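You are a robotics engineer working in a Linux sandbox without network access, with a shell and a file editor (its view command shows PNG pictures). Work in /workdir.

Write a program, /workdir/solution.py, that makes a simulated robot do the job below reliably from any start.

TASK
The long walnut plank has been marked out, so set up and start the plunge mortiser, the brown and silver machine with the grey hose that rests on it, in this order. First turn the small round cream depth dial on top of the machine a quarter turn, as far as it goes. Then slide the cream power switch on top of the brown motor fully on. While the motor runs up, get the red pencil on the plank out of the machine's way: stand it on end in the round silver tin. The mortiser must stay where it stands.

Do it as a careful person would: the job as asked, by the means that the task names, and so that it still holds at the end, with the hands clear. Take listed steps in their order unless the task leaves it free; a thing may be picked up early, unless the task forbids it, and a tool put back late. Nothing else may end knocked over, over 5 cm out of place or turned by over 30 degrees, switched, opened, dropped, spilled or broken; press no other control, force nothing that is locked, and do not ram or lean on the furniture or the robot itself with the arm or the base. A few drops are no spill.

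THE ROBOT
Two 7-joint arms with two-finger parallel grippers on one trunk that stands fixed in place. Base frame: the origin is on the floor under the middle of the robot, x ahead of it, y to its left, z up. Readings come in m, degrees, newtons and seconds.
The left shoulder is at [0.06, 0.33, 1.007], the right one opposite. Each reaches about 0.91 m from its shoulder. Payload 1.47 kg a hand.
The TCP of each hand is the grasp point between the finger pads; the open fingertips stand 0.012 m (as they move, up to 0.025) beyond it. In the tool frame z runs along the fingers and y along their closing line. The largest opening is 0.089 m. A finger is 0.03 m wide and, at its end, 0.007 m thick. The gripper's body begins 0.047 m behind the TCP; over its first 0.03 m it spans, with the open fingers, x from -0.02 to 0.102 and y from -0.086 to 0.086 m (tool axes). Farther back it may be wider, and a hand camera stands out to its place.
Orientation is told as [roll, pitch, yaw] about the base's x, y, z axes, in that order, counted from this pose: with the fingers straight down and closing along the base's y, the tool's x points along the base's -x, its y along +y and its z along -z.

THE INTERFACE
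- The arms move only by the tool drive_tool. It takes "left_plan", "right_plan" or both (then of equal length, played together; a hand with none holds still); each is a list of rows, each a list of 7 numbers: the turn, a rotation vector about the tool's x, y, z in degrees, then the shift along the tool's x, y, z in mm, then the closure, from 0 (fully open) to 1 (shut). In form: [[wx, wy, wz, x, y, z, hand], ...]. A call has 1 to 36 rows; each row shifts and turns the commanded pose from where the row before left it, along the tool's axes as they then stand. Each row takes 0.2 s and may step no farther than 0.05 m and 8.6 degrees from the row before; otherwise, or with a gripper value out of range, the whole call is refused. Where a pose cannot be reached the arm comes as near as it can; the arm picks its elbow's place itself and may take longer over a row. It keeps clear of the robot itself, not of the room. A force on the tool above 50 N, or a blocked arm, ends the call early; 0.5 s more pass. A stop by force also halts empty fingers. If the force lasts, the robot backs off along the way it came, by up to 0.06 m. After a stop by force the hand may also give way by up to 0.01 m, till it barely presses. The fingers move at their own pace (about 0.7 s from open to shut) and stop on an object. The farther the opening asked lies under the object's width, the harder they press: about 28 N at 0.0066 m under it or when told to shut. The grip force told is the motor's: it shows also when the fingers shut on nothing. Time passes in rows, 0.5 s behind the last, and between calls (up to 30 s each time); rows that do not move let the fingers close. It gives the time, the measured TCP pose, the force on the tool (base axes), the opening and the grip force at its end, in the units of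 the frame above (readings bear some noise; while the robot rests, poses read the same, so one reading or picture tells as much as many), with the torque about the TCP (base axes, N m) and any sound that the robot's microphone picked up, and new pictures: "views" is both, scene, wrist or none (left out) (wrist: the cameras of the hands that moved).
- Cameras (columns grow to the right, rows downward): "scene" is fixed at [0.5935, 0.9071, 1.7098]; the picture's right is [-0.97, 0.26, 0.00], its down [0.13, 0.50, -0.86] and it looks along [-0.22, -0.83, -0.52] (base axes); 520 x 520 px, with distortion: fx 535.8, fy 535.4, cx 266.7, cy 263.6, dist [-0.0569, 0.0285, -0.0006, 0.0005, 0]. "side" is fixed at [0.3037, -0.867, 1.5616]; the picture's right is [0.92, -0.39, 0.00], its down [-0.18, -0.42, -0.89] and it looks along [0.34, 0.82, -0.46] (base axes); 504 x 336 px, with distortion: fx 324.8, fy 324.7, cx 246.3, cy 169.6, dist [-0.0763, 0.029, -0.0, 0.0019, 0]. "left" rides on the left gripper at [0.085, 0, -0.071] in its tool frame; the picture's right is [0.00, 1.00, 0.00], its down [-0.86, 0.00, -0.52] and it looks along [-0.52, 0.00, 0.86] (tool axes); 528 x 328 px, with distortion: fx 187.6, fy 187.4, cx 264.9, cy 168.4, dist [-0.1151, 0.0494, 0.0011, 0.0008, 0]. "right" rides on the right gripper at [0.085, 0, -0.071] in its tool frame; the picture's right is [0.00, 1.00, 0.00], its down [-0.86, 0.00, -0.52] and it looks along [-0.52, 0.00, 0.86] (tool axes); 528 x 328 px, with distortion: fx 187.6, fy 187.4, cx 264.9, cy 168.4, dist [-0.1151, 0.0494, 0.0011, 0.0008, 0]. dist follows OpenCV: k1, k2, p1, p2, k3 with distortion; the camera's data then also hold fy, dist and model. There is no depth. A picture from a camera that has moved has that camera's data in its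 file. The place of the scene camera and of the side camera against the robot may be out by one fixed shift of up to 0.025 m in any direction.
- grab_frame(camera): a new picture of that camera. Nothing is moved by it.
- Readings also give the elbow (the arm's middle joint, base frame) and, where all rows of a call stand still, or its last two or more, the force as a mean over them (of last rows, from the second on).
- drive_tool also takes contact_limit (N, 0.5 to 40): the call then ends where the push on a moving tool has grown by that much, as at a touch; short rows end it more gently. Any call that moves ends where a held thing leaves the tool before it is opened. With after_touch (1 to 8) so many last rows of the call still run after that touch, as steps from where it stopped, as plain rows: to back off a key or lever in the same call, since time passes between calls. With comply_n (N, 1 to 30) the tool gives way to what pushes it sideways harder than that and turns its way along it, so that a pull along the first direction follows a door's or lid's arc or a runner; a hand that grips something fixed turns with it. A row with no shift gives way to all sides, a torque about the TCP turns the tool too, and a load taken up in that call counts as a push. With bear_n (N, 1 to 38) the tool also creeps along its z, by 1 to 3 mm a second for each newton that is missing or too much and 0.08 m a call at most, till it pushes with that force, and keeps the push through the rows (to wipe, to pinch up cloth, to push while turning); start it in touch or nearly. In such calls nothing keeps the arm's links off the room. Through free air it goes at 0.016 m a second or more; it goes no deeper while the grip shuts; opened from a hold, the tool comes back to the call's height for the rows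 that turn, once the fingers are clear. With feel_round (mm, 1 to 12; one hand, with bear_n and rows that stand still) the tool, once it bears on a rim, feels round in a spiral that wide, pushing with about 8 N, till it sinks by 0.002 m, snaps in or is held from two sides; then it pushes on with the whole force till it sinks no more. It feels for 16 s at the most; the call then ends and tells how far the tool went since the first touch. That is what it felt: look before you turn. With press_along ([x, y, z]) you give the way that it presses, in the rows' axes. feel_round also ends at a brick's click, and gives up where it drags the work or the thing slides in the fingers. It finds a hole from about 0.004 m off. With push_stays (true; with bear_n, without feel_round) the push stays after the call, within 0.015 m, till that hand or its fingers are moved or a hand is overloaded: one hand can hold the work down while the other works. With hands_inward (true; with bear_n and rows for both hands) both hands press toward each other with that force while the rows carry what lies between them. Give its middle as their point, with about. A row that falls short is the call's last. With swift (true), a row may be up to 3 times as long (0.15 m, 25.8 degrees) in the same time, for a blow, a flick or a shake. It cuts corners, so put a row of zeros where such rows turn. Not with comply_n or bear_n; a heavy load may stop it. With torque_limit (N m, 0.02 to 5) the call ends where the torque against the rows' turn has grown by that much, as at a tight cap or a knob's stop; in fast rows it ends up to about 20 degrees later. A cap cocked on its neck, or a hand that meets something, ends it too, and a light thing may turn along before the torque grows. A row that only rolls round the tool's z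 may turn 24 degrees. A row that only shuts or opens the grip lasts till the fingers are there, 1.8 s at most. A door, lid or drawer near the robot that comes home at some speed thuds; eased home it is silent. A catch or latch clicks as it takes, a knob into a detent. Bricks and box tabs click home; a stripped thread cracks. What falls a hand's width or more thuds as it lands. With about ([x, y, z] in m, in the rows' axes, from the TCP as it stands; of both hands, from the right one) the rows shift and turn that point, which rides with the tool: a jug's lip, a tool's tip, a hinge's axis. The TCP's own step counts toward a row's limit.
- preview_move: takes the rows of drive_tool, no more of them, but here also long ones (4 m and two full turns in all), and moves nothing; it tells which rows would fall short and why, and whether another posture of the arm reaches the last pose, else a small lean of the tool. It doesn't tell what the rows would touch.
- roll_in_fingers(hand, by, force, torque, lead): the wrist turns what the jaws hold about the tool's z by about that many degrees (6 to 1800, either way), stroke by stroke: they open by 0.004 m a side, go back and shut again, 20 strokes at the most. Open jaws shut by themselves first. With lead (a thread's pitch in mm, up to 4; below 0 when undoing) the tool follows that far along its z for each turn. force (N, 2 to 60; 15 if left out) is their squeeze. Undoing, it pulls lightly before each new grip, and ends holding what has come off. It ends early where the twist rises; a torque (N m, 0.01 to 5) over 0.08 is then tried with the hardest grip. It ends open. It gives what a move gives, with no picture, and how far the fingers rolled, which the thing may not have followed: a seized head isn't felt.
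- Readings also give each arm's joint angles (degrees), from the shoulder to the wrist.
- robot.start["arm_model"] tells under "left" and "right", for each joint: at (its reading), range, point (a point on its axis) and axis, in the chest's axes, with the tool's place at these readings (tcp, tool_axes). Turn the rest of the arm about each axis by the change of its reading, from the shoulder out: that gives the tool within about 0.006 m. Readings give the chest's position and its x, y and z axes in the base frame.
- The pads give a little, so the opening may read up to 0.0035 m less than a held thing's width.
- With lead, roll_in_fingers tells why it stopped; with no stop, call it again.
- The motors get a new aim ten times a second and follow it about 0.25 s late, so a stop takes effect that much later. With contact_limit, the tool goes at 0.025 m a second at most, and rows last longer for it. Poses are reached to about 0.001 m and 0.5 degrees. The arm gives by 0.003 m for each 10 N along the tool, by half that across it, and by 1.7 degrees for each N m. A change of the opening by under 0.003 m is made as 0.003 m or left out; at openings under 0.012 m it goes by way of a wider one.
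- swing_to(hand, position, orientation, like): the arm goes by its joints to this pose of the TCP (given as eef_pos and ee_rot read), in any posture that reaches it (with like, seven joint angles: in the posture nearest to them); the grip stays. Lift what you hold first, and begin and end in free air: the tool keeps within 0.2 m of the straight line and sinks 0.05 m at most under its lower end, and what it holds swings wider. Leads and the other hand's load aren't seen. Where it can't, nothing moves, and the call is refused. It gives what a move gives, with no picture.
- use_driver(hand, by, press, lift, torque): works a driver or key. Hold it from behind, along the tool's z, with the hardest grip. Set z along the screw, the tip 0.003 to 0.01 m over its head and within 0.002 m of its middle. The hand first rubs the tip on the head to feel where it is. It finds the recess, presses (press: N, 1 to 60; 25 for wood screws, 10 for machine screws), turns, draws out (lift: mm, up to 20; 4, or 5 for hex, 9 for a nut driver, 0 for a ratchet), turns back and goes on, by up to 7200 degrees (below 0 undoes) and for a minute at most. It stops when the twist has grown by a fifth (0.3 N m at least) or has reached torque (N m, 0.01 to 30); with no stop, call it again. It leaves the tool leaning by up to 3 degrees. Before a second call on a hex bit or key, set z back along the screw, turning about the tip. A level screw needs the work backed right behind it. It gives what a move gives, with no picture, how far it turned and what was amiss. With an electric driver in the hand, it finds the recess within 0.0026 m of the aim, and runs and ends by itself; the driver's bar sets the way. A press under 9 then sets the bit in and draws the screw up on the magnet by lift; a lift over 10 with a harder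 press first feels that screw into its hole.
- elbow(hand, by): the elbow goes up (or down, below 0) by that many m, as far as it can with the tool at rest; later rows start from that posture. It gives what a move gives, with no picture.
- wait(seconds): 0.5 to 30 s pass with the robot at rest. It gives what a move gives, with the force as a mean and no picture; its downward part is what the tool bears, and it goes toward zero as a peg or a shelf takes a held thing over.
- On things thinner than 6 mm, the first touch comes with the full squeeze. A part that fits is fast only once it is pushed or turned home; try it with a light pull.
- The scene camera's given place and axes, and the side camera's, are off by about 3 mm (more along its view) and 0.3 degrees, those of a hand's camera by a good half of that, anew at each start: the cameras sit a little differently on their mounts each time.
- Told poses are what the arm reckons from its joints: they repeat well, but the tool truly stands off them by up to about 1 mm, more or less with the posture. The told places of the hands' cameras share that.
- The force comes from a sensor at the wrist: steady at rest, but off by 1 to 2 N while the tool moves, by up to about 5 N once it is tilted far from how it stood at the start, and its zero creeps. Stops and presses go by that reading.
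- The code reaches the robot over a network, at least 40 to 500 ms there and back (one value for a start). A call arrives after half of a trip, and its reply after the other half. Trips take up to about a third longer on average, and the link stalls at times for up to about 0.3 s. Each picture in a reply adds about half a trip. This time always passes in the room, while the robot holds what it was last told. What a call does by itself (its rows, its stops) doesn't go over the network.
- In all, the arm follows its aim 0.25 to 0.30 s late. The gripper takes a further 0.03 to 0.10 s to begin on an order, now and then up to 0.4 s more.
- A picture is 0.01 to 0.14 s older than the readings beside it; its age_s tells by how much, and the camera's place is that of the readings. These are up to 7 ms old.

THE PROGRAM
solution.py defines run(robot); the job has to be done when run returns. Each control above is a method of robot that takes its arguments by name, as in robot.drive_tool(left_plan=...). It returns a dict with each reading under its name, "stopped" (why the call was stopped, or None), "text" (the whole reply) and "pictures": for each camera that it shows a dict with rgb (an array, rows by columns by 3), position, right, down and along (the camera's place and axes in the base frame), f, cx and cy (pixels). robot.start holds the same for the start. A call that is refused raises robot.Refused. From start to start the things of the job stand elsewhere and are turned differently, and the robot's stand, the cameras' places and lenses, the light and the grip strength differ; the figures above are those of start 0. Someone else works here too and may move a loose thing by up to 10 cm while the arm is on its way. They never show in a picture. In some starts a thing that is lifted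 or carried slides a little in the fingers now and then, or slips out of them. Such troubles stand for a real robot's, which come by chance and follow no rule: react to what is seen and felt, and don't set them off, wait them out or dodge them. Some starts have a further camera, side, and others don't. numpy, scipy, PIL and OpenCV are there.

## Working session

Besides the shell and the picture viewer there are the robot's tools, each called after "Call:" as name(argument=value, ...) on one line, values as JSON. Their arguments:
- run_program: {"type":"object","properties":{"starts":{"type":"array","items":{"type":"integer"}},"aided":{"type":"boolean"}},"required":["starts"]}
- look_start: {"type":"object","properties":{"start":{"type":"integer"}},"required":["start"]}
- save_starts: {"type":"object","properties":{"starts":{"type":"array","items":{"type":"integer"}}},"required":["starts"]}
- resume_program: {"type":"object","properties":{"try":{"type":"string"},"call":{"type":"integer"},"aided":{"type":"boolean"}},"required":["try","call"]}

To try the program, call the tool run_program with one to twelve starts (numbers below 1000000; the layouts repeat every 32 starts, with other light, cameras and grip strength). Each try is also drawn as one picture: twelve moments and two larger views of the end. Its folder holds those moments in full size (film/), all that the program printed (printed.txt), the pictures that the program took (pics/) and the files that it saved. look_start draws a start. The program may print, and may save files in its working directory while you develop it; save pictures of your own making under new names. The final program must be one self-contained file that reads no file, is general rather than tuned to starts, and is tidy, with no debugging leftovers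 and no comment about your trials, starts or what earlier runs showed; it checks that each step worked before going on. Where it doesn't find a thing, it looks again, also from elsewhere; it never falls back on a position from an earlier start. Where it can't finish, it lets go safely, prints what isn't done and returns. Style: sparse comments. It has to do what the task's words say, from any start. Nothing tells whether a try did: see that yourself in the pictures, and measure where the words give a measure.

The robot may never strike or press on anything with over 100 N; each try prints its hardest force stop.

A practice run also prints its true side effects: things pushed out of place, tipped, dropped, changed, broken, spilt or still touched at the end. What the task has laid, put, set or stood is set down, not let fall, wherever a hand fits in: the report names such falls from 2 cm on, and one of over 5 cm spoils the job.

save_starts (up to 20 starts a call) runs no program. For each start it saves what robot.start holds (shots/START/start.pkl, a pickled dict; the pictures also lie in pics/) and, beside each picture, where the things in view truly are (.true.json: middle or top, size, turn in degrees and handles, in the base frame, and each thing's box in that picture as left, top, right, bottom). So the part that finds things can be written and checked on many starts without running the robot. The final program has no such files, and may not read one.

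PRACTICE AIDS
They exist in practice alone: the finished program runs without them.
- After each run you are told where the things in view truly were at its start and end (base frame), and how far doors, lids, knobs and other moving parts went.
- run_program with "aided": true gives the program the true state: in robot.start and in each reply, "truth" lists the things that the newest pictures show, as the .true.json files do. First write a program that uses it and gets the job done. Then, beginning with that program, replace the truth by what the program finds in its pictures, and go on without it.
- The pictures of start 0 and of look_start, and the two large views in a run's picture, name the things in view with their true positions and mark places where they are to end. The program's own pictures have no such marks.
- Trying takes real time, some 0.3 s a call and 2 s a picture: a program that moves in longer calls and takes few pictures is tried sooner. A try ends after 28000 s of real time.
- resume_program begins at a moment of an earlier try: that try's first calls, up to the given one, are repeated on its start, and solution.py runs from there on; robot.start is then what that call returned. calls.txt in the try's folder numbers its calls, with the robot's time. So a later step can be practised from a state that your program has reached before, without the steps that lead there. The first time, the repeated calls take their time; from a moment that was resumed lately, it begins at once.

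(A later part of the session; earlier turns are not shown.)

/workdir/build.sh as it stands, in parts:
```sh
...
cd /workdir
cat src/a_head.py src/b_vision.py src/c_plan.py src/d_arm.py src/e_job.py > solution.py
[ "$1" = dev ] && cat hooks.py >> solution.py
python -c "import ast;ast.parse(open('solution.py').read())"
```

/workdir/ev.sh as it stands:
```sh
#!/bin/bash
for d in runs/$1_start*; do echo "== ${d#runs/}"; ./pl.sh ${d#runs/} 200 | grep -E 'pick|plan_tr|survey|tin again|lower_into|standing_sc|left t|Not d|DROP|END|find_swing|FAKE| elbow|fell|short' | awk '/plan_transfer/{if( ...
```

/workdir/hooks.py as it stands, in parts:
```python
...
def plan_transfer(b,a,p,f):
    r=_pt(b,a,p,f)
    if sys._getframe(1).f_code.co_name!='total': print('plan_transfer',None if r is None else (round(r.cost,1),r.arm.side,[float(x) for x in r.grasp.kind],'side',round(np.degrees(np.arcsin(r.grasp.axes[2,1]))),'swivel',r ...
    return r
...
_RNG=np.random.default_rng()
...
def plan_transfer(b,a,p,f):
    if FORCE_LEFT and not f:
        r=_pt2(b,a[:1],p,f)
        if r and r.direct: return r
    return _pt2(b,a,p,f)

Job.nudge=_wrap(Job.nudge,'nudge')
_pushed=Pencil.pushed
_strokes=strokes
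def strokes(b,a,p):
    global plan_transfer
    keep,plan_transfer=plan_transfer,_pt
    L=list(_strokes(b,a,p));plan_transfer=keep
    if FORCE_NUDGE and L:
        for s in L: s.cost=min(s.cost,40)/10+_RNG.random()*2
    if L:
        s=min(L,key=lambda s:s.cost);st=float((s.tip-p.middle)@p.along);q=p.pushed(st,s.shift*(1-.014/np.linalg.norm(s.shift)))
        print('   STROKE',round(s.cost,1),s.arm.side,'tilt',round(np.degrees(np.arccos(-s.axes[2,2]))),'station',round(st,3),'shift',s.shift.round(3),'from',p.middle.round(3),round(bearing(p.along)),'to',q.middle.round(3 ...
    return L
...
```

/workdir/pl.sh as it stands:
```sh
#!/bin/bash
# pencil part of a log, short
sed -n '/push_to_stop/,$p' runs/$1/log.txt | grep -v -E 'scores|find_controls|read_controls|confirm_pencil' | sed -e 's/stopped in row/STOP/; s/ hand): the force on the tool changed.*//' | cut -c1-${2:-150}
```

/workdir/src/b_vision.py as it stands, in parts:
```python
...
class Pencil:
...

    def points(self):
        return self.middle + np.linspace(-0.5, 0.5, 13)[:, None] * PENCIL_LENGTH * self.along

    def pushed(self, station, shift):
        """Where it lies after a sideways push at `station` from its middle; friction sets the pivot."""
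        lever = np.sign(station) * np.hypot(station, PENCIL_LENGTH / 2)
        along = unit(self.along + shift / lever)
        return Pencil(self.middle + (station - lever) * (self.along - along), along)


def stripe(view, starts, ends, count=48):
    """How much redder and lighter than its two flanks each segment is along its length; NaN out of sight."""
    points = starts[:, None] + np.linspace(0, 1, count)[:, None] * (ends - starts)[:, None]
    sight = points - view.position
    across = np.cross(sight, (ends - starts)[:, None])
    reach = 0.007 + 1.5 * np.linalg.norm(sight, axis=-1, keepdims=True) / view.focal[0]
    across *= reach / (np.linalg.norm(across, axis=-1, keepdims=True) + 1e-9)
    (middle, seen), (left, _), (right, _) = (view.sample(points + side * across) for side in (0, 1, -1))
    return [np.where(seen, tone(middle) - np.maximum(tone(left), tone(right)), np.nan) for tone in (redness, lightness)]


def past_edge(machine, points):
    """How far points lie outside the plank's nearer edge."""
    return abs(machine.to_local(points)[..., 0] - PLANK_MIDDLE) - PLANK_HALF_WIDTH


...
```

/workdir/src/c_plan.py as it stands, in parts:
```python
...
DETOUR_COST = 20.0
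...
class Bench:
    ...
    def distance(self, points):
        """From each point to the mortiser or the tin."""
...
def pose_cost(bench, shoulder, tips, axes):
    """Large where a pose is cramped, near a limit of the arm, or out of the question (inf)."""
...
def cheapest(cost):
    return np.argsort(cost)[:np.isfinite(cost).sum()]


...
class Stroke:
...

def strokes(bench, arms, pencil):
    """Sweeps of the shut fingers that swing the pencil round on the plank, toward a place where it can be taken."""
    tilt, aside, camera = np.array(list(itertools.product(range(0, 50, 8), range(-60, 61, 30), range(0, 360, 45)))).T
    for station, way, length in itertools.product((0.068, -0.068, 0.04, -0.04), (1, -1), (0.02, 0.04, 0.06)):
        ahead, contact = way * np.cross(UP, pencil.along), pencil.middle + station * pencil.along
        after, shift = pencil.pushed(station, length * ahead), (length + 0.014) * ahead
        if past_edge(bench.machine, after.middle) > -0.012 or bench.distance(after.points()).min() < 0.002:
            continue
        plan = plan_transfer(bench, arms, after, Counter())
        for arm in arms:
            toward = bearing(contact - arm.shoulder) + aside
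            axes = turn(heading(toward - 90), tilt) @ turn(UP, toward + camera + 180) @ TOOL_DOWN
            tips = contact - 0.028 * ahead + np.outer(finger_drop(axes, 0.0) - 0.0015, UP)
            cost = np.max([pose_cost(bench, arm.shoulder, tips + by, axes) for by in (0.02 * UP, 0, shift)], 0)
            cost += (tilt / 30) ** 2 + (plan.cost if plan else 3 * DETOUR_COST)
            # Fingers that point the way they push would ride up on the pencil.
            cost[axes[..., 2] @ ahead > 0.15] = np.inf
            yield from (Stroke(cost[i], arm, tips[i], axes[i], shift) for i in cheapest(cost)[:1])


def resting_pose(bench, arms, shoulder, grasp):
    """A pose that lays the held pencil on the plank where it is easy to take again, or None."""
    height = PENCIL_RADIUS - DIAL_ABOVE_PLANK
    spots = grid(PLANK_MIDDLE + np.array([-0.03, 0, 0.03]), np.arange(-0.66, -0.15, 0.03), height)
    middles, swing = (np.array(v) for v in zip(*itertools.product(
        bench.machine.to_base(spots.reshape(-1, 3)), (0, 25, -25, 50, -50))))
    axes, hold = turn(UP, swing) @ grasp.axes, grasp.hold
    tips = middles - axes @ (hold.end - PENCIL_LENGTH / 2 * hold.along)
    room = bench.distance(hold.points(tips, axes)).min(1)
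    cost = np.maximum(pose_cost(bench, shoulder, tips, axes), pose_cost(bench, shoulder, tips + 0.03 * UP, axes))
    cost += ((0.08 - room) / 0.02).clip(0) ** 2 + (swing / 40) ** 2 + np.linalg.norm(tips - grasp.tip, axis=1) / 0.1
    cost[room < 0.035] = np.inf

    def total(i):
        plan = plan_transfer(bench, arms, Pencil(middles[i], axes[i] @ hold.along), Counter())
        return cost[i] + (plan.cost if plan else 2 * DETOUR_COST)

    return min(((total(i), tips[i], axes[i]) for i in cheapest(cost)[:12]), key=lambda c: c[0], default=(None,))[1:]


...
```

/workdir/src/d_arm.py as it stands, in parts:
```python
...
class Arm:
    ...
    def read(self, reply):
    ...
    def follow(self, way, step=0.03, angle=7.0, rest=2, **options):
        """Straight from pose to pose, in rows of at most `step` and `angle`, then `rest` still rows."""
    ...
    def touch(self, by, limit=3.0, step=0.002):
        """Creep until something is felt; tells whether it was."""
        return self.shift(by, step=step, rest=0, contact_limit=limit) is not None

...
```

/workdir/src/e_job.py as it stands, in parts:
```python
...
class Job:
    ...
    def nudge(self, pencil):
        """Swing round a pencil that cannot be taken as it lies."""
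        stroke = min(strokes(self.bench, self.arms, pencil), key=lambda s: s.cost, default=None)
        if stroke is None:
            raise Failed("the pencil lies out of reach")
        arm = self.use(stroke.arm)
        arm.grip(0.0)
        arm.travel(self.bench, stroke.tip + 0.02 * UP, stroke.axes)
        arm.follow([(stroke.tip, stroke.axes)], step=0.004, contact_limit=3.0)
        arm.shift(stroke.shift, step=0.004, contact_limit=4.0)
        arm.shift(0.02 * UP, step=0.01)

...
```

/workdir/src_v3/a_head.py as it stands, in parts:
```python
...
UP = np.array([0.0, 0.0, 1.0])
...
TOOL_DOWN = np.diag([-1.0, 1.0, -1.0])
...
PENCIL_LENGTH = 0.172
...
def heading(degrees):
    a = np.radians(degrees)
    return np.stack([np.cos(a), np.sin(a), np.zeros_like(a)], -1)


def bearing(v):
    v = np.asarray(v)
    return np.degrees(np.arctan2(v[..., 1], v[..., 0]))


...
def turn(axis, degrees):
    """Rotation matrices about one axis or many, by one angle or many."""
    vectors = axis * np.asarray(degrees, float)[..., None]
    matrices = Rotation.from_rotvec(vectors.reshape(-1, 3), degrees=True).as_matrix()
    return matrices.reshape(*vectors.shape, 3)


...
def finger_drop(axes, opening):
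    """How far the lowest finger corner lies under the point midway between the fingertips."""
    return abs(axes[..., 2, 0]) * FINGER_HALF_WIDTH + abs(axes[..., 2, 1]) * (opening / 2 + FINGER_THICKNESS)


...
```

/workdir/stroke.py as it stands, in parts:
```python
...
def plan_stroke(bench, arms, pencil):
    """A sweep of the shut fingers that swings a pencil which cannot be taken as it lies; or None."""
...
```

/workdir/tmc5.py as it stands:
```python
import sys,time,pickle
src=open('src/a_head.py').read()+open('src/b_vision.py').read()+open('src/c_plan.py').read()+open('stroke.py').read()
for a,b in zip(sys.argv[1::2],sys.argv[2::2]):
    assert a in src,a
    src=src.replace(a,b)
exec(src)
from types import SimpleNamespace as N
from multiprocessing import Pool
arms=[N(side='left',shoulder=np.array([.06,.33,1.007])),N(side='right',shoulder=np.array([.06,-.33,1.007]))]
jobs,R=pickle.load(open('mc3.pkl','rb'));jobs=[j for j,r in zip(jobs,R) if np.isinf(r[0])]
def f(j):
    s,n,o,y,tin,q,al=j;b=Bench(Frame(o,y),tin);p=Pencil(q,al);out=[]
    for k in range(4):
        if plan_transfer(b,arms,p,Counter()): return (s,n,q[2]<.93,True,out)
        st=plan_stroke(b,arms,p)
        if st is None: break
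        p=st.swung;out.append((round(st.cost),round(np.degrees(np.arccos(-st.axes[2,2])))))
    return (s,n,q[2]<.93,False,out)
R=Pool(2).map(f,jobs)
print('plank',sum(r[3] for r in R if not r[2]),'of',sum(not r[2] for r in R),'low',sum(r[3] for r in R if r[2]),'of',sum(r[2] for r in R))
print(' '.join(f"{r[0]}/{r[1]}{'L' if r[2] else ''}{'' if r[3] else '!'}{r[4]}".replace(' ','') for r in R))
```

```bash
cd /workdir && ./ev.sh 035 | cut -c1-700; for s in 5 30 20 14 29 12; do echo == $s; awk '/STROKE/{print; n=0; f=1} /nudge ->/{f=0} f&&/STOP|stopped/{print "     STOP"} /survey ->/{if(p)print "      got", $4,$5,$6,$7,$8; p=0} /STROKE/{p=1}' runs/035_start$s/log.txt | cut -c1-150; done
```

```text
== 035_start12
 STROKE 0.3 left tilt 32 station -0.068 shift [-0.009 0.073 0 ] from [ 0.651 -0.243 0.954] 7 to [ 0.654 -0.223 0.954] -21;plan ((1.0), 'right', [0.052, 29.0, 180.0],  0,  0, );248 pick:True; tin again 0.93;256 find_swing:-3.553e-15;259 find_swing:0.5;275 low:True;284 st:0.3048;END t 288.8 calls 116;
== 035_start14
plan ((0.8), 'right', [0.052, 22.0, 180.0],  0,  0, );243 pick:True; LOST; the comma ;plan ((0.9), 'right', [0.052, 29.0, 180.0],  0,  0, );282 pick:True; LOST; the comm ;plan ((3.7), 'right', [0.052, 22.0, 180.0],  0,  -12, );327 pick:True; tin again 0.98;335 find_swing:6.5; LOST; the comm ;plan ((2.6), 'right', [0.052, 29.0, 180.0],  4,  0, );381 pick:True; tin again 0.9;387 find_swing:6; LOST; the comma ;398 low:True;406 st:0.006474;410 st:0.006474;414 st:0.0102;plan None;Not done: standing the pencil in the tin (the pencil lies out of reach).;END t 441.1 calls 185;
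== 035_start20
 STROKE 1.0 left tilt 40 station -0.068 shift [-0.028 0.046 0 ] from [ 0.778 -0.08 0.955] 31 to [ 0.773 -0.067 0.955] 11;plan ((3.4), 'right', [0.052, 29.0, 180.0],  0,  12, );246 pick:True; tin again 0.91;255 find_swing:2.5;259 find_swing:1;274 low:True;296 st:0.2786;END t 301.4 calls 119;
== 035_start29
 STROKE 0.6 left tilt 48 station 0.068 shift [ 0.047 0.026 -0 ] from [ 0.355 -0.559 0.954] 119 to [ 0.369 -0.554 0.954] 99;plan ((7.8), 'right', [0.052, 22.0, 180.0],  -4,  0, );265 pick:False;plan None;Not done: standing the pencil in the tin (the pencil lies out of reach).;END t 282.5 calls 102;
== 035_start30
 STROKE 0.7 left tilt 16 station -0.068 shift [ 0.001 -0.034 -0 ] from [ 0.731 -0.008 0.954] 1 to [ 0.731 -0.016 0.954] 12;plan ((1.8), 'left', [0.052, 29.0, 180.0],  0,  0, );282 pick:True; tin again 0.89;293 find_swing:-3.553e-15;296 find_swing:-3.553e-15;312 low:True;336 st:0.3644;END t 342.1 calls 129;
== 035_start5
 STROKE 0.3 left tilt 24 station -0.068 shift [ 0.024 -0.024 -0 ] from [0.746 0.052 0.955] 45 to [0.752 0.048 0.955] 55;plan ((2.0), 'right', [0.052, 22.0, 180.0],  0,  0, );236 pick:True; tin again 0.96;244 find_swing:16.5;plan ((0.9), 'right', [0.052, 29.0, 180.0],  0,  0, );289 pick:True; tin again 0.87;296 find_swing:1.5;299 find_swing:-0.5;314 low:True;322 st:0.432;END t 329.0 calls 137;
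== 5
   STROKE 0.3 left tilt 24 station -0.068 shift [ 0.024 -0.024 -0.   ] from [0.746 0.052 0.955] 45 to [0.752 0.048 0.955] 55
     STOP
      got P<[0.7492, 0.0488, 0.9546] [0.6562, 0.7546,
   STROKE 0.2 right tilt 24 station -0.04 shift [ 0.026 -0.022 -0.   ] from [0.749 0.049 0.955] 49 to [0.759 0.042 0.955] 61
      got P<[0.7481, 0.046, 0.9546] [0.6461, 0.7633,
   STROKE 0.3 right tilt 16 station -0.068 shift [ 0.026 -0.022 -0.   ] from [0.748 0.046 0.955] 50 to [0.754 0.042 0.955] 60
      got P<[0.7489, 0.0484, 0.9546] [0.6333, 0.7739,
== 30
   STROKE 0.6 right tilt 24 station 0.04 shift [-0.011 -0.032  0.   ] from [0.735 0.025 0.954] 160 to [0.732 0.014 0.954] 172
      got P<[0.7306, 0.0074, 0.9542] [-0.9862, 0.1655,
   STROKE 0.3 right tilt 24 station 0.04 shift [-0.006 -0.034  0.   ] from [0.731 0.007 0.954] 170 to [ 0.73  -0.004  0.954] -178
      got P<[0.7306, -0.0081, 0.9542] [0.9998, 0.0221,
   STROKE 0.7 left tilt 16 station -0.068 shift [ 0.001 -0.034 -0.   ] from [ 0.731 -0.008  0.954] 1 to [ 0.731 -0.016  0.954] 12
      got P<[0.7296, -0.0117, 0.9542] [0.9991, 0.0417,
== 20
   STROKE 1.0 left tilt 40 station -0.068 shift [-0.028  0.046  0.   ] from [ 0.778 -0.08   0.955] 31 to [ 0.773 -0.067  0.955] 11
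      got P<[0.7861, -0.151, 0.9548] [0.8347, 0.5506,
   STROKE 1.0 right tilt 40 station 0.068 shift [-0.041  0.062  0.   ] from [ 0.786 -0.151  0.955] 33 to [ 0.771 -0.137  0.955] 62
      got P<[0.751, -0.097, 0.9548] [0.8334, 0.5527,
   STROKE 0.4 right tilt 8 station -0.068 shift [ 0.019 -0.028 -0.   ] from [ 0.751 -0.097  0.955] 34 to [ 0.756 -0.103  0.955] 44
      got P<[0.7525, -0.1007, 0.9548] [0.8356, 0.5494,
== 14
   STROKE 0.8 right tilt 32 station 0.04 shift [-0.031  0.013  0.   ] from [ 0.793 -0.111  0.955] 67 to [ 0.782 -0.107  0.955] 79
      got P<[0.7511, -0.0877, 0.9549] [0.2141, 0.9768,
   STROKE 0.3 right tilt 32 station 0.068 shift [-0.033  0.007  0.   ] from [ 0.751 -0.088  0.955] 78 to [ 0.744 -0.087  0.955] 88
      got P<[0.7452, -0.0758, 0.9549] [0.2268, 0.9739,
   STROKE 0.3 right tilt 16 station -0.068 shift [-0.033  0.008  0.   ] from [ 0.745 -0.076  0.955] 77 to [ 0.738 -0.073  0.955] 67
      got P<[0.7205, -0.0697, 0.9549] [0.35, 0.9368,
== 29
   STROKE 0.3 right tilt 16 station 0.04 shift [-0.033 -0.043  0.   ] from [ 0.335 -0.583  0.954] -38 to [ 0.318 -0.597  0.954] -61
     STOP
      got P<[0.3304, -0.5899, 0.9541] [0.7786, -0.6275,
   STROKE 0.5 right tilt 0 station -0.068 shift [ 0.046  0.058 -0.   ] from [ 0.33  -0.59   0.954] -39 to [ 0.347 -0.578  0.954] -68
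      got P<[0.3553, -0.5587, 0.9541] [-0.4786, 0.878,
   STROKE 0.6 left tilt 48 station 0.068 shift [ 0.047  0.026 -0.   ] from [ 0.355 -0.559  0.954] 119 to [ 0.369 -0.554  0.954] 99
     STOP
      got P<[0.2256, -0.5141, 0.9051] [0.6771, 0.7359,
== 12
   STROKE 0.3 left tilt 32 station -0.068 shift [-0.009  0.073  0.   ] from [ 0.651 -0.243  0.954] 7 to [ 0.654 -0.223  0.954] -21
      got P<[0.6432, -0.2381, 0.9537] [-0.7746, 0.6325,
   STROKE 0.1 right tilt 0 station -0.04 shift [-0.022 -0.026  0.   ] from [ 0.643 -0.238  0.954] 141 to [ 0.635 -0.246  0.954] 129
      got P<[0.6308, -0.2523, 0.9537] [-0.6547, 0.7558,
   STROKE 0.3 right tilt 0 station -0.04 shift [ 0.041  0.035 -0.   ] from [ 0.631 -0.252  0.954] 131 to [ 0.644 -0.235  0.954] 154
     STOP
      got P<[0.637, -0.2472, 0.9537] [-0.6439, 0.7651,
```

```bash
cd /workdir && for s in 5 29 12; do echo == $s; awk '/STROKE/{f=1} /nudge ->/{f=0} f' runs/035_start$s/log.txt | grep -B3 -A3 -E 'stopped' | sed -E 's/ q\[[^]]*\]//' | cut -c1-170; done; grep -h fit_mortiser runs/035_start{5,29,12}/log.txt | cut -c1-70
```

```text
== 5
  #56 129 drive l 2 p[0.4014, 0.4217, 1.3108] F[0.01, -0.34, 0.26] Tz0.02 w0.0  
  #57 136 drive l 32 p[0.6691, 0.0192, 1.0091] F[0.18, -0.49, 0.41] Tz0.02 w0.0  
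  #58 139 drive l 10 p[0.6691, 0.0189, 0.9782] F[-0.2, -0.48, 0.74] Tz0.01 w0.0  
  #59 141 drive l 11 p[0.6845, 0.0029, 0.9804] F[-0.5, 0.0, 2.3] Tz0.02 w0.0 stopped in row 8 (left hand): the force on the tool changed by as much 
   TRUTH mortiser power switch [[0.698, 0.235, 1.065], 0.014]
   TRUTH pencil [[0.746, 0.048, 0.953], -131.0, 56]
  #60 142 drive l 4 p[0.6851, 0.0031, 0.9984] F[-0.13, -0.25, 0.6] Tz0.01 w0.0  
== 29
  #55 131 drive r 2 p[0.288, -0.5321, 1.1709] F[-0.03, -0.42, 0.18] Tz0.01 w0.0  
  #56 138 drive r 28 p[0.379, -0.5875, 1.076] F[-0.55, -0.46, 0.03] Tz0.0 w0.0  
  #57 144 drive r 26 p[0.3782, -0.5879, 0.9813] F[-0.42, -0.52, 0.02] Tz0.01 w0.0  
  #58 146 drive r 16 p[0.3646, -0.6067, 0.9841] F[-0.2, -0.6, 2.6] Tz-0.01 w0.0 stopped in row 8 (right hand): the force on the tool changed by as muc 
   TRUTH pencil [[0.33, -0.59, 0.953], 142.0, 62]
  #59 148 drive r 4 p[0.364, -0.6064, 1.001] F[-0.6, -0.45, 0.04] Tz0.0 w0.0  
   TRUTH pencil [[0.33, -0.59, 0.953], 142.0, 54]
--
  #78 213 drive l 36 p[0.3216, -0.2375, 1.0948] F[0.7, 0.0, -0.4] Tz-0.04 w0.0  
  #79 218 drive l 17 p[0.29, -0.4954, 1.0076] F[0.97, -0.35, -0.21] Tz-0.09 w0.0  
  #80 220 drive l 9 p[0.2903, -0.4948, 0.981] F[0.85, 0.14, -0.36] Tz-0.1 w0.0  
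  #81 224 drive l 16 p[0.3318, -0.4721, 0.9802] F[0.9, 0.1, -0.7] Tz-0.1 w0.0 stopped in row 14 (left hand): the force on the tool changed by as muc 
   TRUTH pencil [[0.225, -0.514, 0.907], 48.0, 40]
  #82 226 drive l 4 p[0.3315, -0.4723, 1.0008] F[0.94, 0.19, -0.44] Tz-0.08 w0.0  
   TRUTH pencil [[0.225, -0.514, 0.905], 47.0, 36]
== 12
  #79 199 drive r 2 p[0.5594, -0.2523, 1.1701] F[-0.28, -0.07, -0.19] Tz0.01 w0.0  
  #80 203 drive r 16 p[0.6357, -0.3017, 1.0105] F[-0.11, 0.02, -0.15] Tz-0.01 w0.0  
  #81 206 drive r 11 p[0.6354, -0.3018, 0.9771] F[-0.14, 0.18, 0.07] Tz0.0 w0.0  
  #82 209 drive r 16 p[0.6546, -0.2855, 0.977] F[0.0, 0.3, 0.1] Tz0.0 w0.0 stopped in row 9 (right hand): the force on the tool changed by as muc 
   TRUTH pencil [[0.638, -0.247, 0.953], -48.0, 86]
  #83 210 drive r 4 p[0.6546, -0.2856, 0.9975] F[-0.1, 0.03, -0.06] Tz0.0 w0.0  
26 fit_mortiser -> (F<[0.7305, 0.2352, 1.075] -0.02344>,[-0.0001, 0.0,
36 fit_mortiser -> (F<[0.7303, 0.2352, 1.0776] -0.02411>,[-0.0001, 0.0
26 fit_mortiser -> (F<[0.6117, -0.2796, 1.075] -45.06>,[-0.0009, 0.001
39 fit_mortiser -> (F<[0.6116, -0.2795, 1.0771] -45.06>,[-0.0008, 0.00
27 fit_mortiser -> (F<[0.6305, 0.1357, 1.075] 0.2548>,[-0.001, 0.001, 
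38 fit_mortiser -> (F<[0.6304, 0.1357, 1.0767] 0.2543>,[-0.001, 0.001,
```

```bash
cd /workdir && python - <<'E'
p='src/b_vision.py';s=open(p).read()
a=s.index("\n    def points(self):\n        return self.middle");b=s.index("\n\ndef stripe(")
s=s[:a]+s[b:];open(p,'w').write(s)
p='src/c_plan.py';s=open(p).read()
a=s.index("def strokes(");b=s.index("def resting_pose(")
s=s[:a]+'''def strokes(bench, arms, pencil):
    """Sweeps of the shut fingers that roll the pencil over the plank, toward a place where it can be taken."""
    station, tilt, aside, camera = np.array(list(itertools.product(
        (0, 0.04, -0.04, 0.068, -0.068), range(0, 41, 8), range(-60, 61, 30), range(0, 360, 45)))).T
    for way, length in itertools.product((1, -1), (0.02, 0.04, 0.06)):
        ahead = way * np.cross(UP, pencil.along)
        after, shift = Pencil(pencil.middle + length * ahead, pencil.along), (length + 0.012) * ahead
        points = after.middle + np.outer(np.linspace(-0.5, 0.5, 13), PENCIL_LENGTH * pencil.along)
        if past_edge(bench.machine, after.middle + 0.02 * ahead) > -0.01 or bench.distance(points).min() < 0.005:
            continue
        plan = plan_transfer(bench, arms, after, Counter())
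        for arm in arms:
            toward = bearing(pencil.middle - arm.shoulder) + aside
            axes = turn(heading(toward - 90), tilt) @ turn(UP, toward + camera + 180) @ TOOL_DOWN
            tips = pencil.middle + np.outer(station, pencil.along) - 0.028 * ahead
            tips[:, 2] = bench.plank + finger_drop(axes, 0.0)
            cost = np.max([pose_cost(bench, arm.shoulder, tips + by, axes) for by in (0.02 * UP, 0, shift)], 0)
            cost += (tilt / 25) ** 2 + (station / 0.05) ** 2 + (plan.cost if plan else 3 * DETOUR_COST)
            # Fingers that point the way they push would ride up on the pencil.
            cost[axes[..., 2] @ ahead > 0.15] = np.inf
            yield from (Stroke(cost[i], arm, tips[i], axes[i], shift) for i in cheapest(cost)[:1])


'''+s[b:];open(p,'w').write(s)
p='src/e_job.py';s=open(p).read()
s=s.replace('"""Swing round a pencil that cannot be taken as it lies."""','"""Roll a pencil that cannot be taken where it lies."""')
s=s.replace('''        arm.follow([(stroke.tip, stroke.axes)], step=0.004, contact_limit=3.0)
        arm.shift(stroke.shift, step=0.004, contact_limit=4.0)
''','''        arm.follow([(stroke.tip + 0.012 * UP, stroke.axes)], step=0.005, contact_limit=6.0)
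        felt = arm.touch(-0.016 * UP, 2.5)
        if arm.tip[2] < stroke.tip[2] + 0.003:
            arm.shift((0.001 if felt else 0.0045) * UP)
            arm.shift(stroke.shift, step=0.003, contact_limit=3.5)
''');open(p,'w').write(s)
s=open('hooks.py').read()
s=s.replace("_pushed=Pencil.pushed\n","").replace("q=p.pushed(st,s.shift*(1-.014/np.linalg.norm(s.shift)))","q=Pencil(p.middle+s.shift*(1-.012/np.linalg.norm(s.shift)),p.along)")
s=s.replace("for s in L: s.cost=min(s.cost,40)/10+_RNG.random()*2","for s in L: s.cost=s.cost/2+_RNG.random()*3")
open('hooks.py','w').write(s)
s=open('tmc5.py').read()
s=s.replace("+open('stroke.py').read()","").replace("st=plan_stroke(b,arms,p)","st=min(strokes(b,arms,p),key=lambda s:s.cost,default=None)").replace("p=st.swung;","p=Pencil(p.middle+st.shift*(1-.012/np.linalg.norm(st.shift)),p.along);")
open('tmc5.py','w').write(s)
E
diff src/b_vision.py src_v3/b_vision.py; time python tmc5.py; ./build.sh dev
```

```text
260c260
<     return seen if score > 0.015 and np.linalg.norm(seen.middle - pencil.middle) < slack else None
---
>     return seen if score > 0.04 and np.linalg.norm(seen.middle - pencil.middle) < slack else None
276,279d275
< 
<     def fan(self, tips, axes):
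<         """Places that the pencil may have swung to unnoticed."""
<         return np.concatenate([self.swung(d).points(tips, axes)[..., :4, :] for d in (-32, -16, 16, 32)], -2)
plank 22 of 37 low 0 of 15
0/19![] 0/27L![(63,40),(62,32),(61,24),(61,24)] 0/29[(5,32)] 2/3L![(62,24),(61,24)] 2/20[(8,40)] 2/30L![(62,32),(61,24),(61,16),(60,16)] 3/12[(14,32)] 3/20[(62,32),(7,24)] 4/6L![(63,40),(62,32),(62,24),(61,24)] 4/30L![] 5/9[(6,32)] 5/23![] 6/30L![(63,40),(62,32),(62,32),(61,24)] 7/28L![(64,32),(63,24)] 8/9L![] 11/9[(14,40)] 12/10![] 12/12[(5,24)] 13/16[(12,32)] 14/26[(5,24)] 14/27L![] 15/8![] 18/2[(8,32)] 20/3[(8,40)] 20/11[(3,24)] 20/27L![] 20/29[(8,40)] 21/8![] 21/20[(33,32)] 23/2L![] 23/10[(6,32)] 23/19![(63,40)] 23/21![] 23/23[(9,40)] 23/30![] 26/2[(12,40)] 26/6![(62,32)] 26/30L![(63,40),(62,32),(61,24),(61,24)] 27/1L![] 27/17![] 27/20[(11,32)] 28/21[(10,32)] 30/4![] 30/5[(8,32)] 30/7[(7,32)] 30/8L![] 30/13![] 30/20![] 30/22![(65,8)] 30/23[(31,32)] 30/24![] 31/19L![(61,24),(61,24),(61,16),(60,16)]
real	0m26.583s
user	0m41.336s
sys	0m5.705s
```

Call:
run_program(starts=[5,30,20,14,3,27], aided=true)

```text
start 5: the program ran to its end; ended at 270 s after 118 calls; force stops 0; side effects: none; picture: runs/036_start5/film.png
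truly, at the start (base frame, m): depth stop dial middle [0.73, 0.235, 1.067], turned to 0.0 degrees (shut 0.0, open 90.0); mortiser power switch middle [0.684, 0.235, 1.065], slid to 0.0 (shut 0.0, open 0.014); pencil middle [0.743, 0.052, 0.953], turned -135.0 degrees; brush pot top [0.846, -0.079, 0.953], turned -163.0 degrees; steel machine stand middle [-0.252, 1.629, 0.925], turned 0.0 degrees
truly, at the end (base frame, m): depth stop dial middle [0.73, 0.235, 1.067], turned to 90.0 degrees (shut 0.0, open 90.0); mortiser power switch middle [0.698, 0.235, 1.065], slid to 0.014 (shut 0.0, open 0.014); pencil middle [0.829, -0.076, 1.03], turned 173.0 degrees; brush pot top [0.846, -0.079, 0.953], turned -163.0 degrees; steel machine stand middle [-0.252, 1.629, 0.925], turned 0.0 degrees; mortiser grip middle [0.639, 0.235, 1.012], slid to -0.0 (shut 0.0, open 0.044)
truly, parts that move: depth stop dial turns from 0 (shut) to 90 (open) degrees: 0 at the start, 0 to 90 on the way, 90 at the end; mortiser power switch slides from 0 (shut) to 14 (open) mm: 0 at the start, 0 to 14 on the way, 14 at the end; mortiser grip slides from 0 (shut) to 44 (open) mm: -0 at the start, -0 to -0 on the way, -0 at the end; fence lock lever turns from 0 (shut) to 70 (open) degrees: 0 at the start, 0 to 0 on the way, 0 at the end; mortiser fence turns from 0 (shut) to 45 (open) degrees: -0 at the start, -0 to -0 on the way, -0 at the end; small clamp jaw slides from -30 (shut) to 90 (open) mm: -0 at the start, -0 to -0 on the way, -0 at the end
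END t 269.9 calls 118

start 30: the program ran to its end; ended at 314 s after 130 calls; force stops 0; side effects: none; picture: runs/036_start30/film.png
truly, at the start (base frame, m): depth stop dial middle [0.68, 0.185, 1.067], turned to 0.0 degrees (shut 0.0, open 90.0); mortiser power switch middle [0.634, 0.185, 1.065], slid to 0.0 (shut 0.0, open 0.014); pencil middle [0.734, 0.024, 0.953], turned -20.0 degrees; brush pot top [0.733, -0.067, 0.953], turned -178.0 degrees; steel machine stand middle [-0.302, 1.579, 0.925], turned 0.0 degrees; mortiser grip middle [0.589, 0.185, 1.012], slid to -0.0 (shut 0.0, open 0.044)
truly, at the end (base frame, m): depth stop dial middle [0.68, 0.185, 1.067], turned to 90.0 degrees (shut 0.0, open 90.0); mortiser power switch middle [0.648, 0.185, 1.065], slid to 0.014 (shut 0.0, open 0.014); pencil middle [0.717, -0.064, 1.03], turned -13.0 degrees; brush pot top [0.733, -0.067, 0.953], turned -178.0 degrees; steel machine stand middle [-0.302, 1.579, 0.925], turned 0.0 degrees; mortiser grip middle [0.589, 0.185, 1.012], slid to -0.0 (shut 0.0, open 0.044); mortiser cord middle [0.552, 0.416, 0.902]; dust hose middle [0.799, 0.462, 1.496]
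truly, parts that move: depth stop dial turns from 0 (shut) to 90 (open) degrees: 0 at the start, 0 to 90 on the way, 90 at the end; mortiser power switch slides from 0 (shut) to 14 (open) mm: 0 at the start, 0 to 14 on the way, 14 at the end; mortiser grip slides from 0 (shut) to 44 (open) mm: -0 at the start, -0 to -0 on the way, -0 at the end; fence lock lever turns from 0 (shut) to 70 (open) degrees: 0 at the start, 0 to 0 on the way, 0 at the end; mortiser fence turns from 0 (shut) to 45 (open) degrees: -0 at the start, -0 to -0 on the way, -0 at the end; small clamp jaw slides from -30 (shut) to 90 (open) mm: -0 at the start, -0 to -0 on the way, -0 at the end
END t 314.0 calls 130

start 20: the program ran to its end; ended at 289 s after 121 calls; force stops 0; side effects: none; picture: runs/036_start20/film.png
truly, at the start (base frame, m): depth stop dial middle [0.73, 0.235, 1.067], turned to 0.0 degrees (shut 0.0, open 90.0); mortiser power switch middle [0.684, 0.235, 1.065], slid to 0.0 (shut 0.0, open 0.014); pencil middle [0.778, -0.081, 0.953], turned -149.0 degrees; brush pot top [0.813, -0.207, 0.953], turned 121.0 degrees; steel machine stand middle [-0.252, 1.629, 0.925], turned 0.0 degrees
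truly, at the end (base frame, m): depth stop dial middle [0.73, 0.235, 1.067], turned to 90.0 degrees (shut 0.0, open 90.0); mortiser power switch middle [0.698, 0.235, 1.065], slid to 0.014 (shut 0.0, open 0.014); pencil middle [0.799, -0.217, 1.03], turned -141.0 degrees; brush pot top [0.813, -0.207, 0.953], turned 120.0 degrees; steel machine stand middle [-0.252, 1.629, 0.925], turned 0.0 degrees; mortiser grip middle [0.639, 0.235, 1.012], slid to -0.0 (shut 0.0, open 0.044)
truly, parts that move: depth stop dial turns from 0 (shut) to 90 (open) degrees: 0 at the start, 0 to 90 on the way, 90 at the end; mortiser power switch slides from 0 (shut) to 14 (open) mm: 0 at the start, 0 to 14 on the way, 14 at the end; mortiser grip slides from 0 (shut) to 44 (open) mm: -0 at the start, -0 to -0 on the way, -0 at the end; fence lock lever turns from 0 (shut) to 70 (open) degrees: 0 at the start, 0 to 0 on the way, 0 at the end; mortiser fence turns from 0 (shut) to 45 (open) degrees: -0 at the start, -0 to -0 on the way, -0 at the end; small clamp jaw slides from -30 (shut) to 90 (open) mm: -0 at the start, -0 to -0 on the way, -0 at the end; small clamp trigger turns from 0 (shut) to 13 (open) degrees: -0 at the start, -0 to -0 on the way, -0 at the end; small clamp release slides from 0 (shut) to 4 (open) mm: -0 at the start, -0 to -0 on the way, -0 at the end
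END t 288.9 calls 121

start 14: the program ran to its end; ended at 296 s after 123 calls; force stops 0; side effects: none; picture: runs/036_start14/film.png
truly, at the start (base frame, m): depth stop dial middle [0.73, 0.185, 1.067], turned to 0.0 degrees (shut 0.0, open 90.0); mortiser power switch middle [0.684, 0.185, 1.065], slid to 0.0 (shut 0.0, open 0.014); pencil middle [0.791, -0.11, 0.953], turned 67.0 degrees; brush pot top [0.829, -0.49, 0.953], turned 14.0 degrees; steel machine stand middle [-0.252, 1.579, 0.925], turned 0.0 degrees
truly, at the end (base frame, m): depth stop dial middle [0.73, 0.185, 1.067], turned to 90.0 degrees (shut 0.0, open 90.0); mortiser power switch middle [0.698, 0.185, 1.065], slid to 0.014 (shut 0.0, open 0.014); pencil middle [0.846, -0.492, 1.03], turned 163.0 degrees; brush pot top [0.829, -0.49, 0.953], turned 14.0 degrees; steel machine stand middle [-0.252, 1.579, 0.925], turned 0.0 degrees; mortiser grip middle [0.639, 0.185, 1.012], slid to -0.0 (shut 0.0, open 0.044)
truly, parts that move: depth stop dial turns from 0 (shut) to 90 (open) degrees: 0 at the start, 0 to 90 on the way, 90 at the end; mortiser power switch slides from 0 (shut) to 14 (open) mm: 0 at the start, 0 to 14 on the way, 14 at the end; mortiser grip slides from 0 (shut) to 44 (open) mm: -0 at the start, -0 to -0 on the way, -0 at the end; fence lock lever turns from 0 (shut) to 70 (open) degrees: 0 at the start, 0 to 0 on the way, 0 at the end; mortiser fence turns from 0 (shut) to 45 (open) degrees: -0 at the start, -0 to -0 on the way, -0 at the end; small clamp jaw slides from -30 (shut) to 90 (open) mm: -0 at the start, -0 to -0 on the way, -0 at the end
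END t 296.2 calls 123

start 3: the program ran to its end; ended at 327 s after 135 calls; force stops 0; side effects: none; picture: runs/036_start3/film.png
truly, at the start (base frame, m): depth stop dial middle [0.73, 0.235, 1.067], turned to 0.0 degrees (shut 0.0, open 90.0); mortiser power switch middle [0.684, 0.235, 1.065], slid to 0.0 (shut 0.0, open 0.014); pencil middle [0.761, -0.075, 0.953], turned 71.0 degrees; brush pot top [0.732, -0.313, 0.953], turned -24.0 degrees; steel machine stand middle [-0.252, 1.629, 0.925], turned 0.0 degrees
truly, at the end (base frame, m): depth stop dial middle [0.73, 0.235, 1.067], turned to 90.0 degrees (shut 0.0, open 90.0); mortiser power switch middle [0.698, 0.235, 1.065], slid to 0.014 (shut 0.0, open 0.014); pencil middle [0.722, -0.299, 1.029], turned -46.0 degrees; brush pot top [0.732, -0.313, 0.953], turned -24.0 degrees; steel machine stand middle [-0.252, 1.629, 0.925], turned 0.0 degrees; mortiser grip middle [0.639, 0.235, 1.012], slid to -0.0 (shut 0.0, open 0.044)
truly, parts that move: depth stop dial turns from 0 (shut) to 90 (open) degrees: 0 at the start, 0 to 90 on the way, 90 at the end; mortiser power switch slides from 0 (shut) to 14 (open) mm: 0 at the start, 0 to 14 on the way, 14 at the end; mortiser grip slides from 0 (shut) to 44 (open) mm: -0 at the start, -0 to -0 on the way, -0 at the end; fence lock lever turns from 0 (shut) to 70 (open) degrees: 0 at the start, 0 to 0 on the way, 0 at the end; mortiser fence turns from 0 (shut) to 45 (open) degrees: -0 at the start, -0 to -0 on the way, -0 at the end; small clamp jaw slides from -30 (shut) to 90 (open) mm: -0 at the start, -0 to -0 on the way, -0 at the end
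END t 326.8 calls 135

start 27: the program ran to its end; ended at 291 s after 122 calls; force stops 0; side effects: none; picture: runs/036_start27/film.png
truly, at the start (base frame, m): depth stop dial middle [0.73, 0.235, 1.067], turned to 0.0 degrees (shut 0.0, open 90.0); mortiser power switch middle [0.684, 0.235, 1.065], slid to 0.0 (shut 0.0, open 0.014); pencil middle [0.82, 0.037, 0.953], turned 68.0 degrees; brush pot top [0.731, -0.36, 0.953], turned -67.0 degrees; steel machine stand middle [-0.252, 1.629, 0.925], turned 0.0 degrees
truly, at the end (base frame, m): depth stop dial middle [0.73, 0.235, 1.067], turned to 90.0 degrees (shut 0.0, open 90.0); mortiser power switch middle [0.698, 0.235, 1.065], slid to 0.014 (shut 0.0, open 0.014); pencil middle [0.726, -0.344, 1.029], turned -67.0 degrees; brush pot top [0.731, -0.36, 0.953], turned -67.0 degrees; steel machine stand middle [-0.252, 1.629, 0.925], turned 0.0 degrees; mortiser grip middle [0.639, 0.235, 1.012], slid to -0.0 (shut 0.0, open 0.044)
truly, parts that move: depth stop dial turns from 0 (shut) to 90 (open) degrees: 0 at the start, 0 to 90 on the way, 90 at the end; mortiser power switch slides from 0 (shut) to 14 (open) mm: 0 at the start, 0 to 14 on the way, 14 at the end; mortiser grip slides from 0 (shut) to 44 (open) mm: -0 at the start, -0 to -0 on the way, -0 at the end; fence lock lever turns from 0 (shut) to 70 (open) degrees: 0 at the start, 0 to 0 on the way, 0 at the end; mortiser fence turns from 0 (shut) to 45 (open) degrees: -0 at the start, -0 to -0 on the way, -0 at the end; small clamp jaw slides from -30 (shut) to 90 (open) mm: -0 at the start, -0 to -0 on the way, -0 at the end
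END t 291.3 calls 122
```

```bash
cd /workdir && ls && cat build.sh && wc -l src/* && cat src/hooks.py 2>/dev/null | head -80
```

```text
base.py
build.sh
cam.py
data.py
dump.py
e1.py
e2.py
e3.py
e4.py
e5.py
e6.py
ev.sh
hook_blind.py
hooks.py
kin.py
low.py
mc3.pkl
mont.py
pics
pl.sh
runs
shots
solution.py
solution_v1_clean.py
solution_v3_clean.py
src
src_v1
src_v2_rim
src_v3
start0
stroke.py
sw.pkl
sw_data.py
t1.py
t10.py
t11.py
t12.py
t13.py
t14.py
t15.py
t16.py
t17.py
t18.py
t2.py
t20.py
t21.py
t22.py
t23.py
t24.py
t3.py
t4.py
t5.py
t6.py
t7.py
t8.py
t9.py
tmc.py
tmc2.py
tmc3.py
tmc4.py
tmc5.py
tp.py
tv.py
tv.txt
v
#!/bin/bash
cd /workdir
cat src/a_head.py src/b_vision.py src/c_plan.py src/d_arm.py src/e_job.py > solution.py
[ "$1" = dev ] && cat hooks.py >> solution.py
python -c "import ast;ast.parse(open('solution.py').read())"
  108 src/a_head.py
  333 src/b_vision.py
  316 src/c_plan.py
  133 src/d_arm.py
  364 src/e_job.py
 1254 total
```

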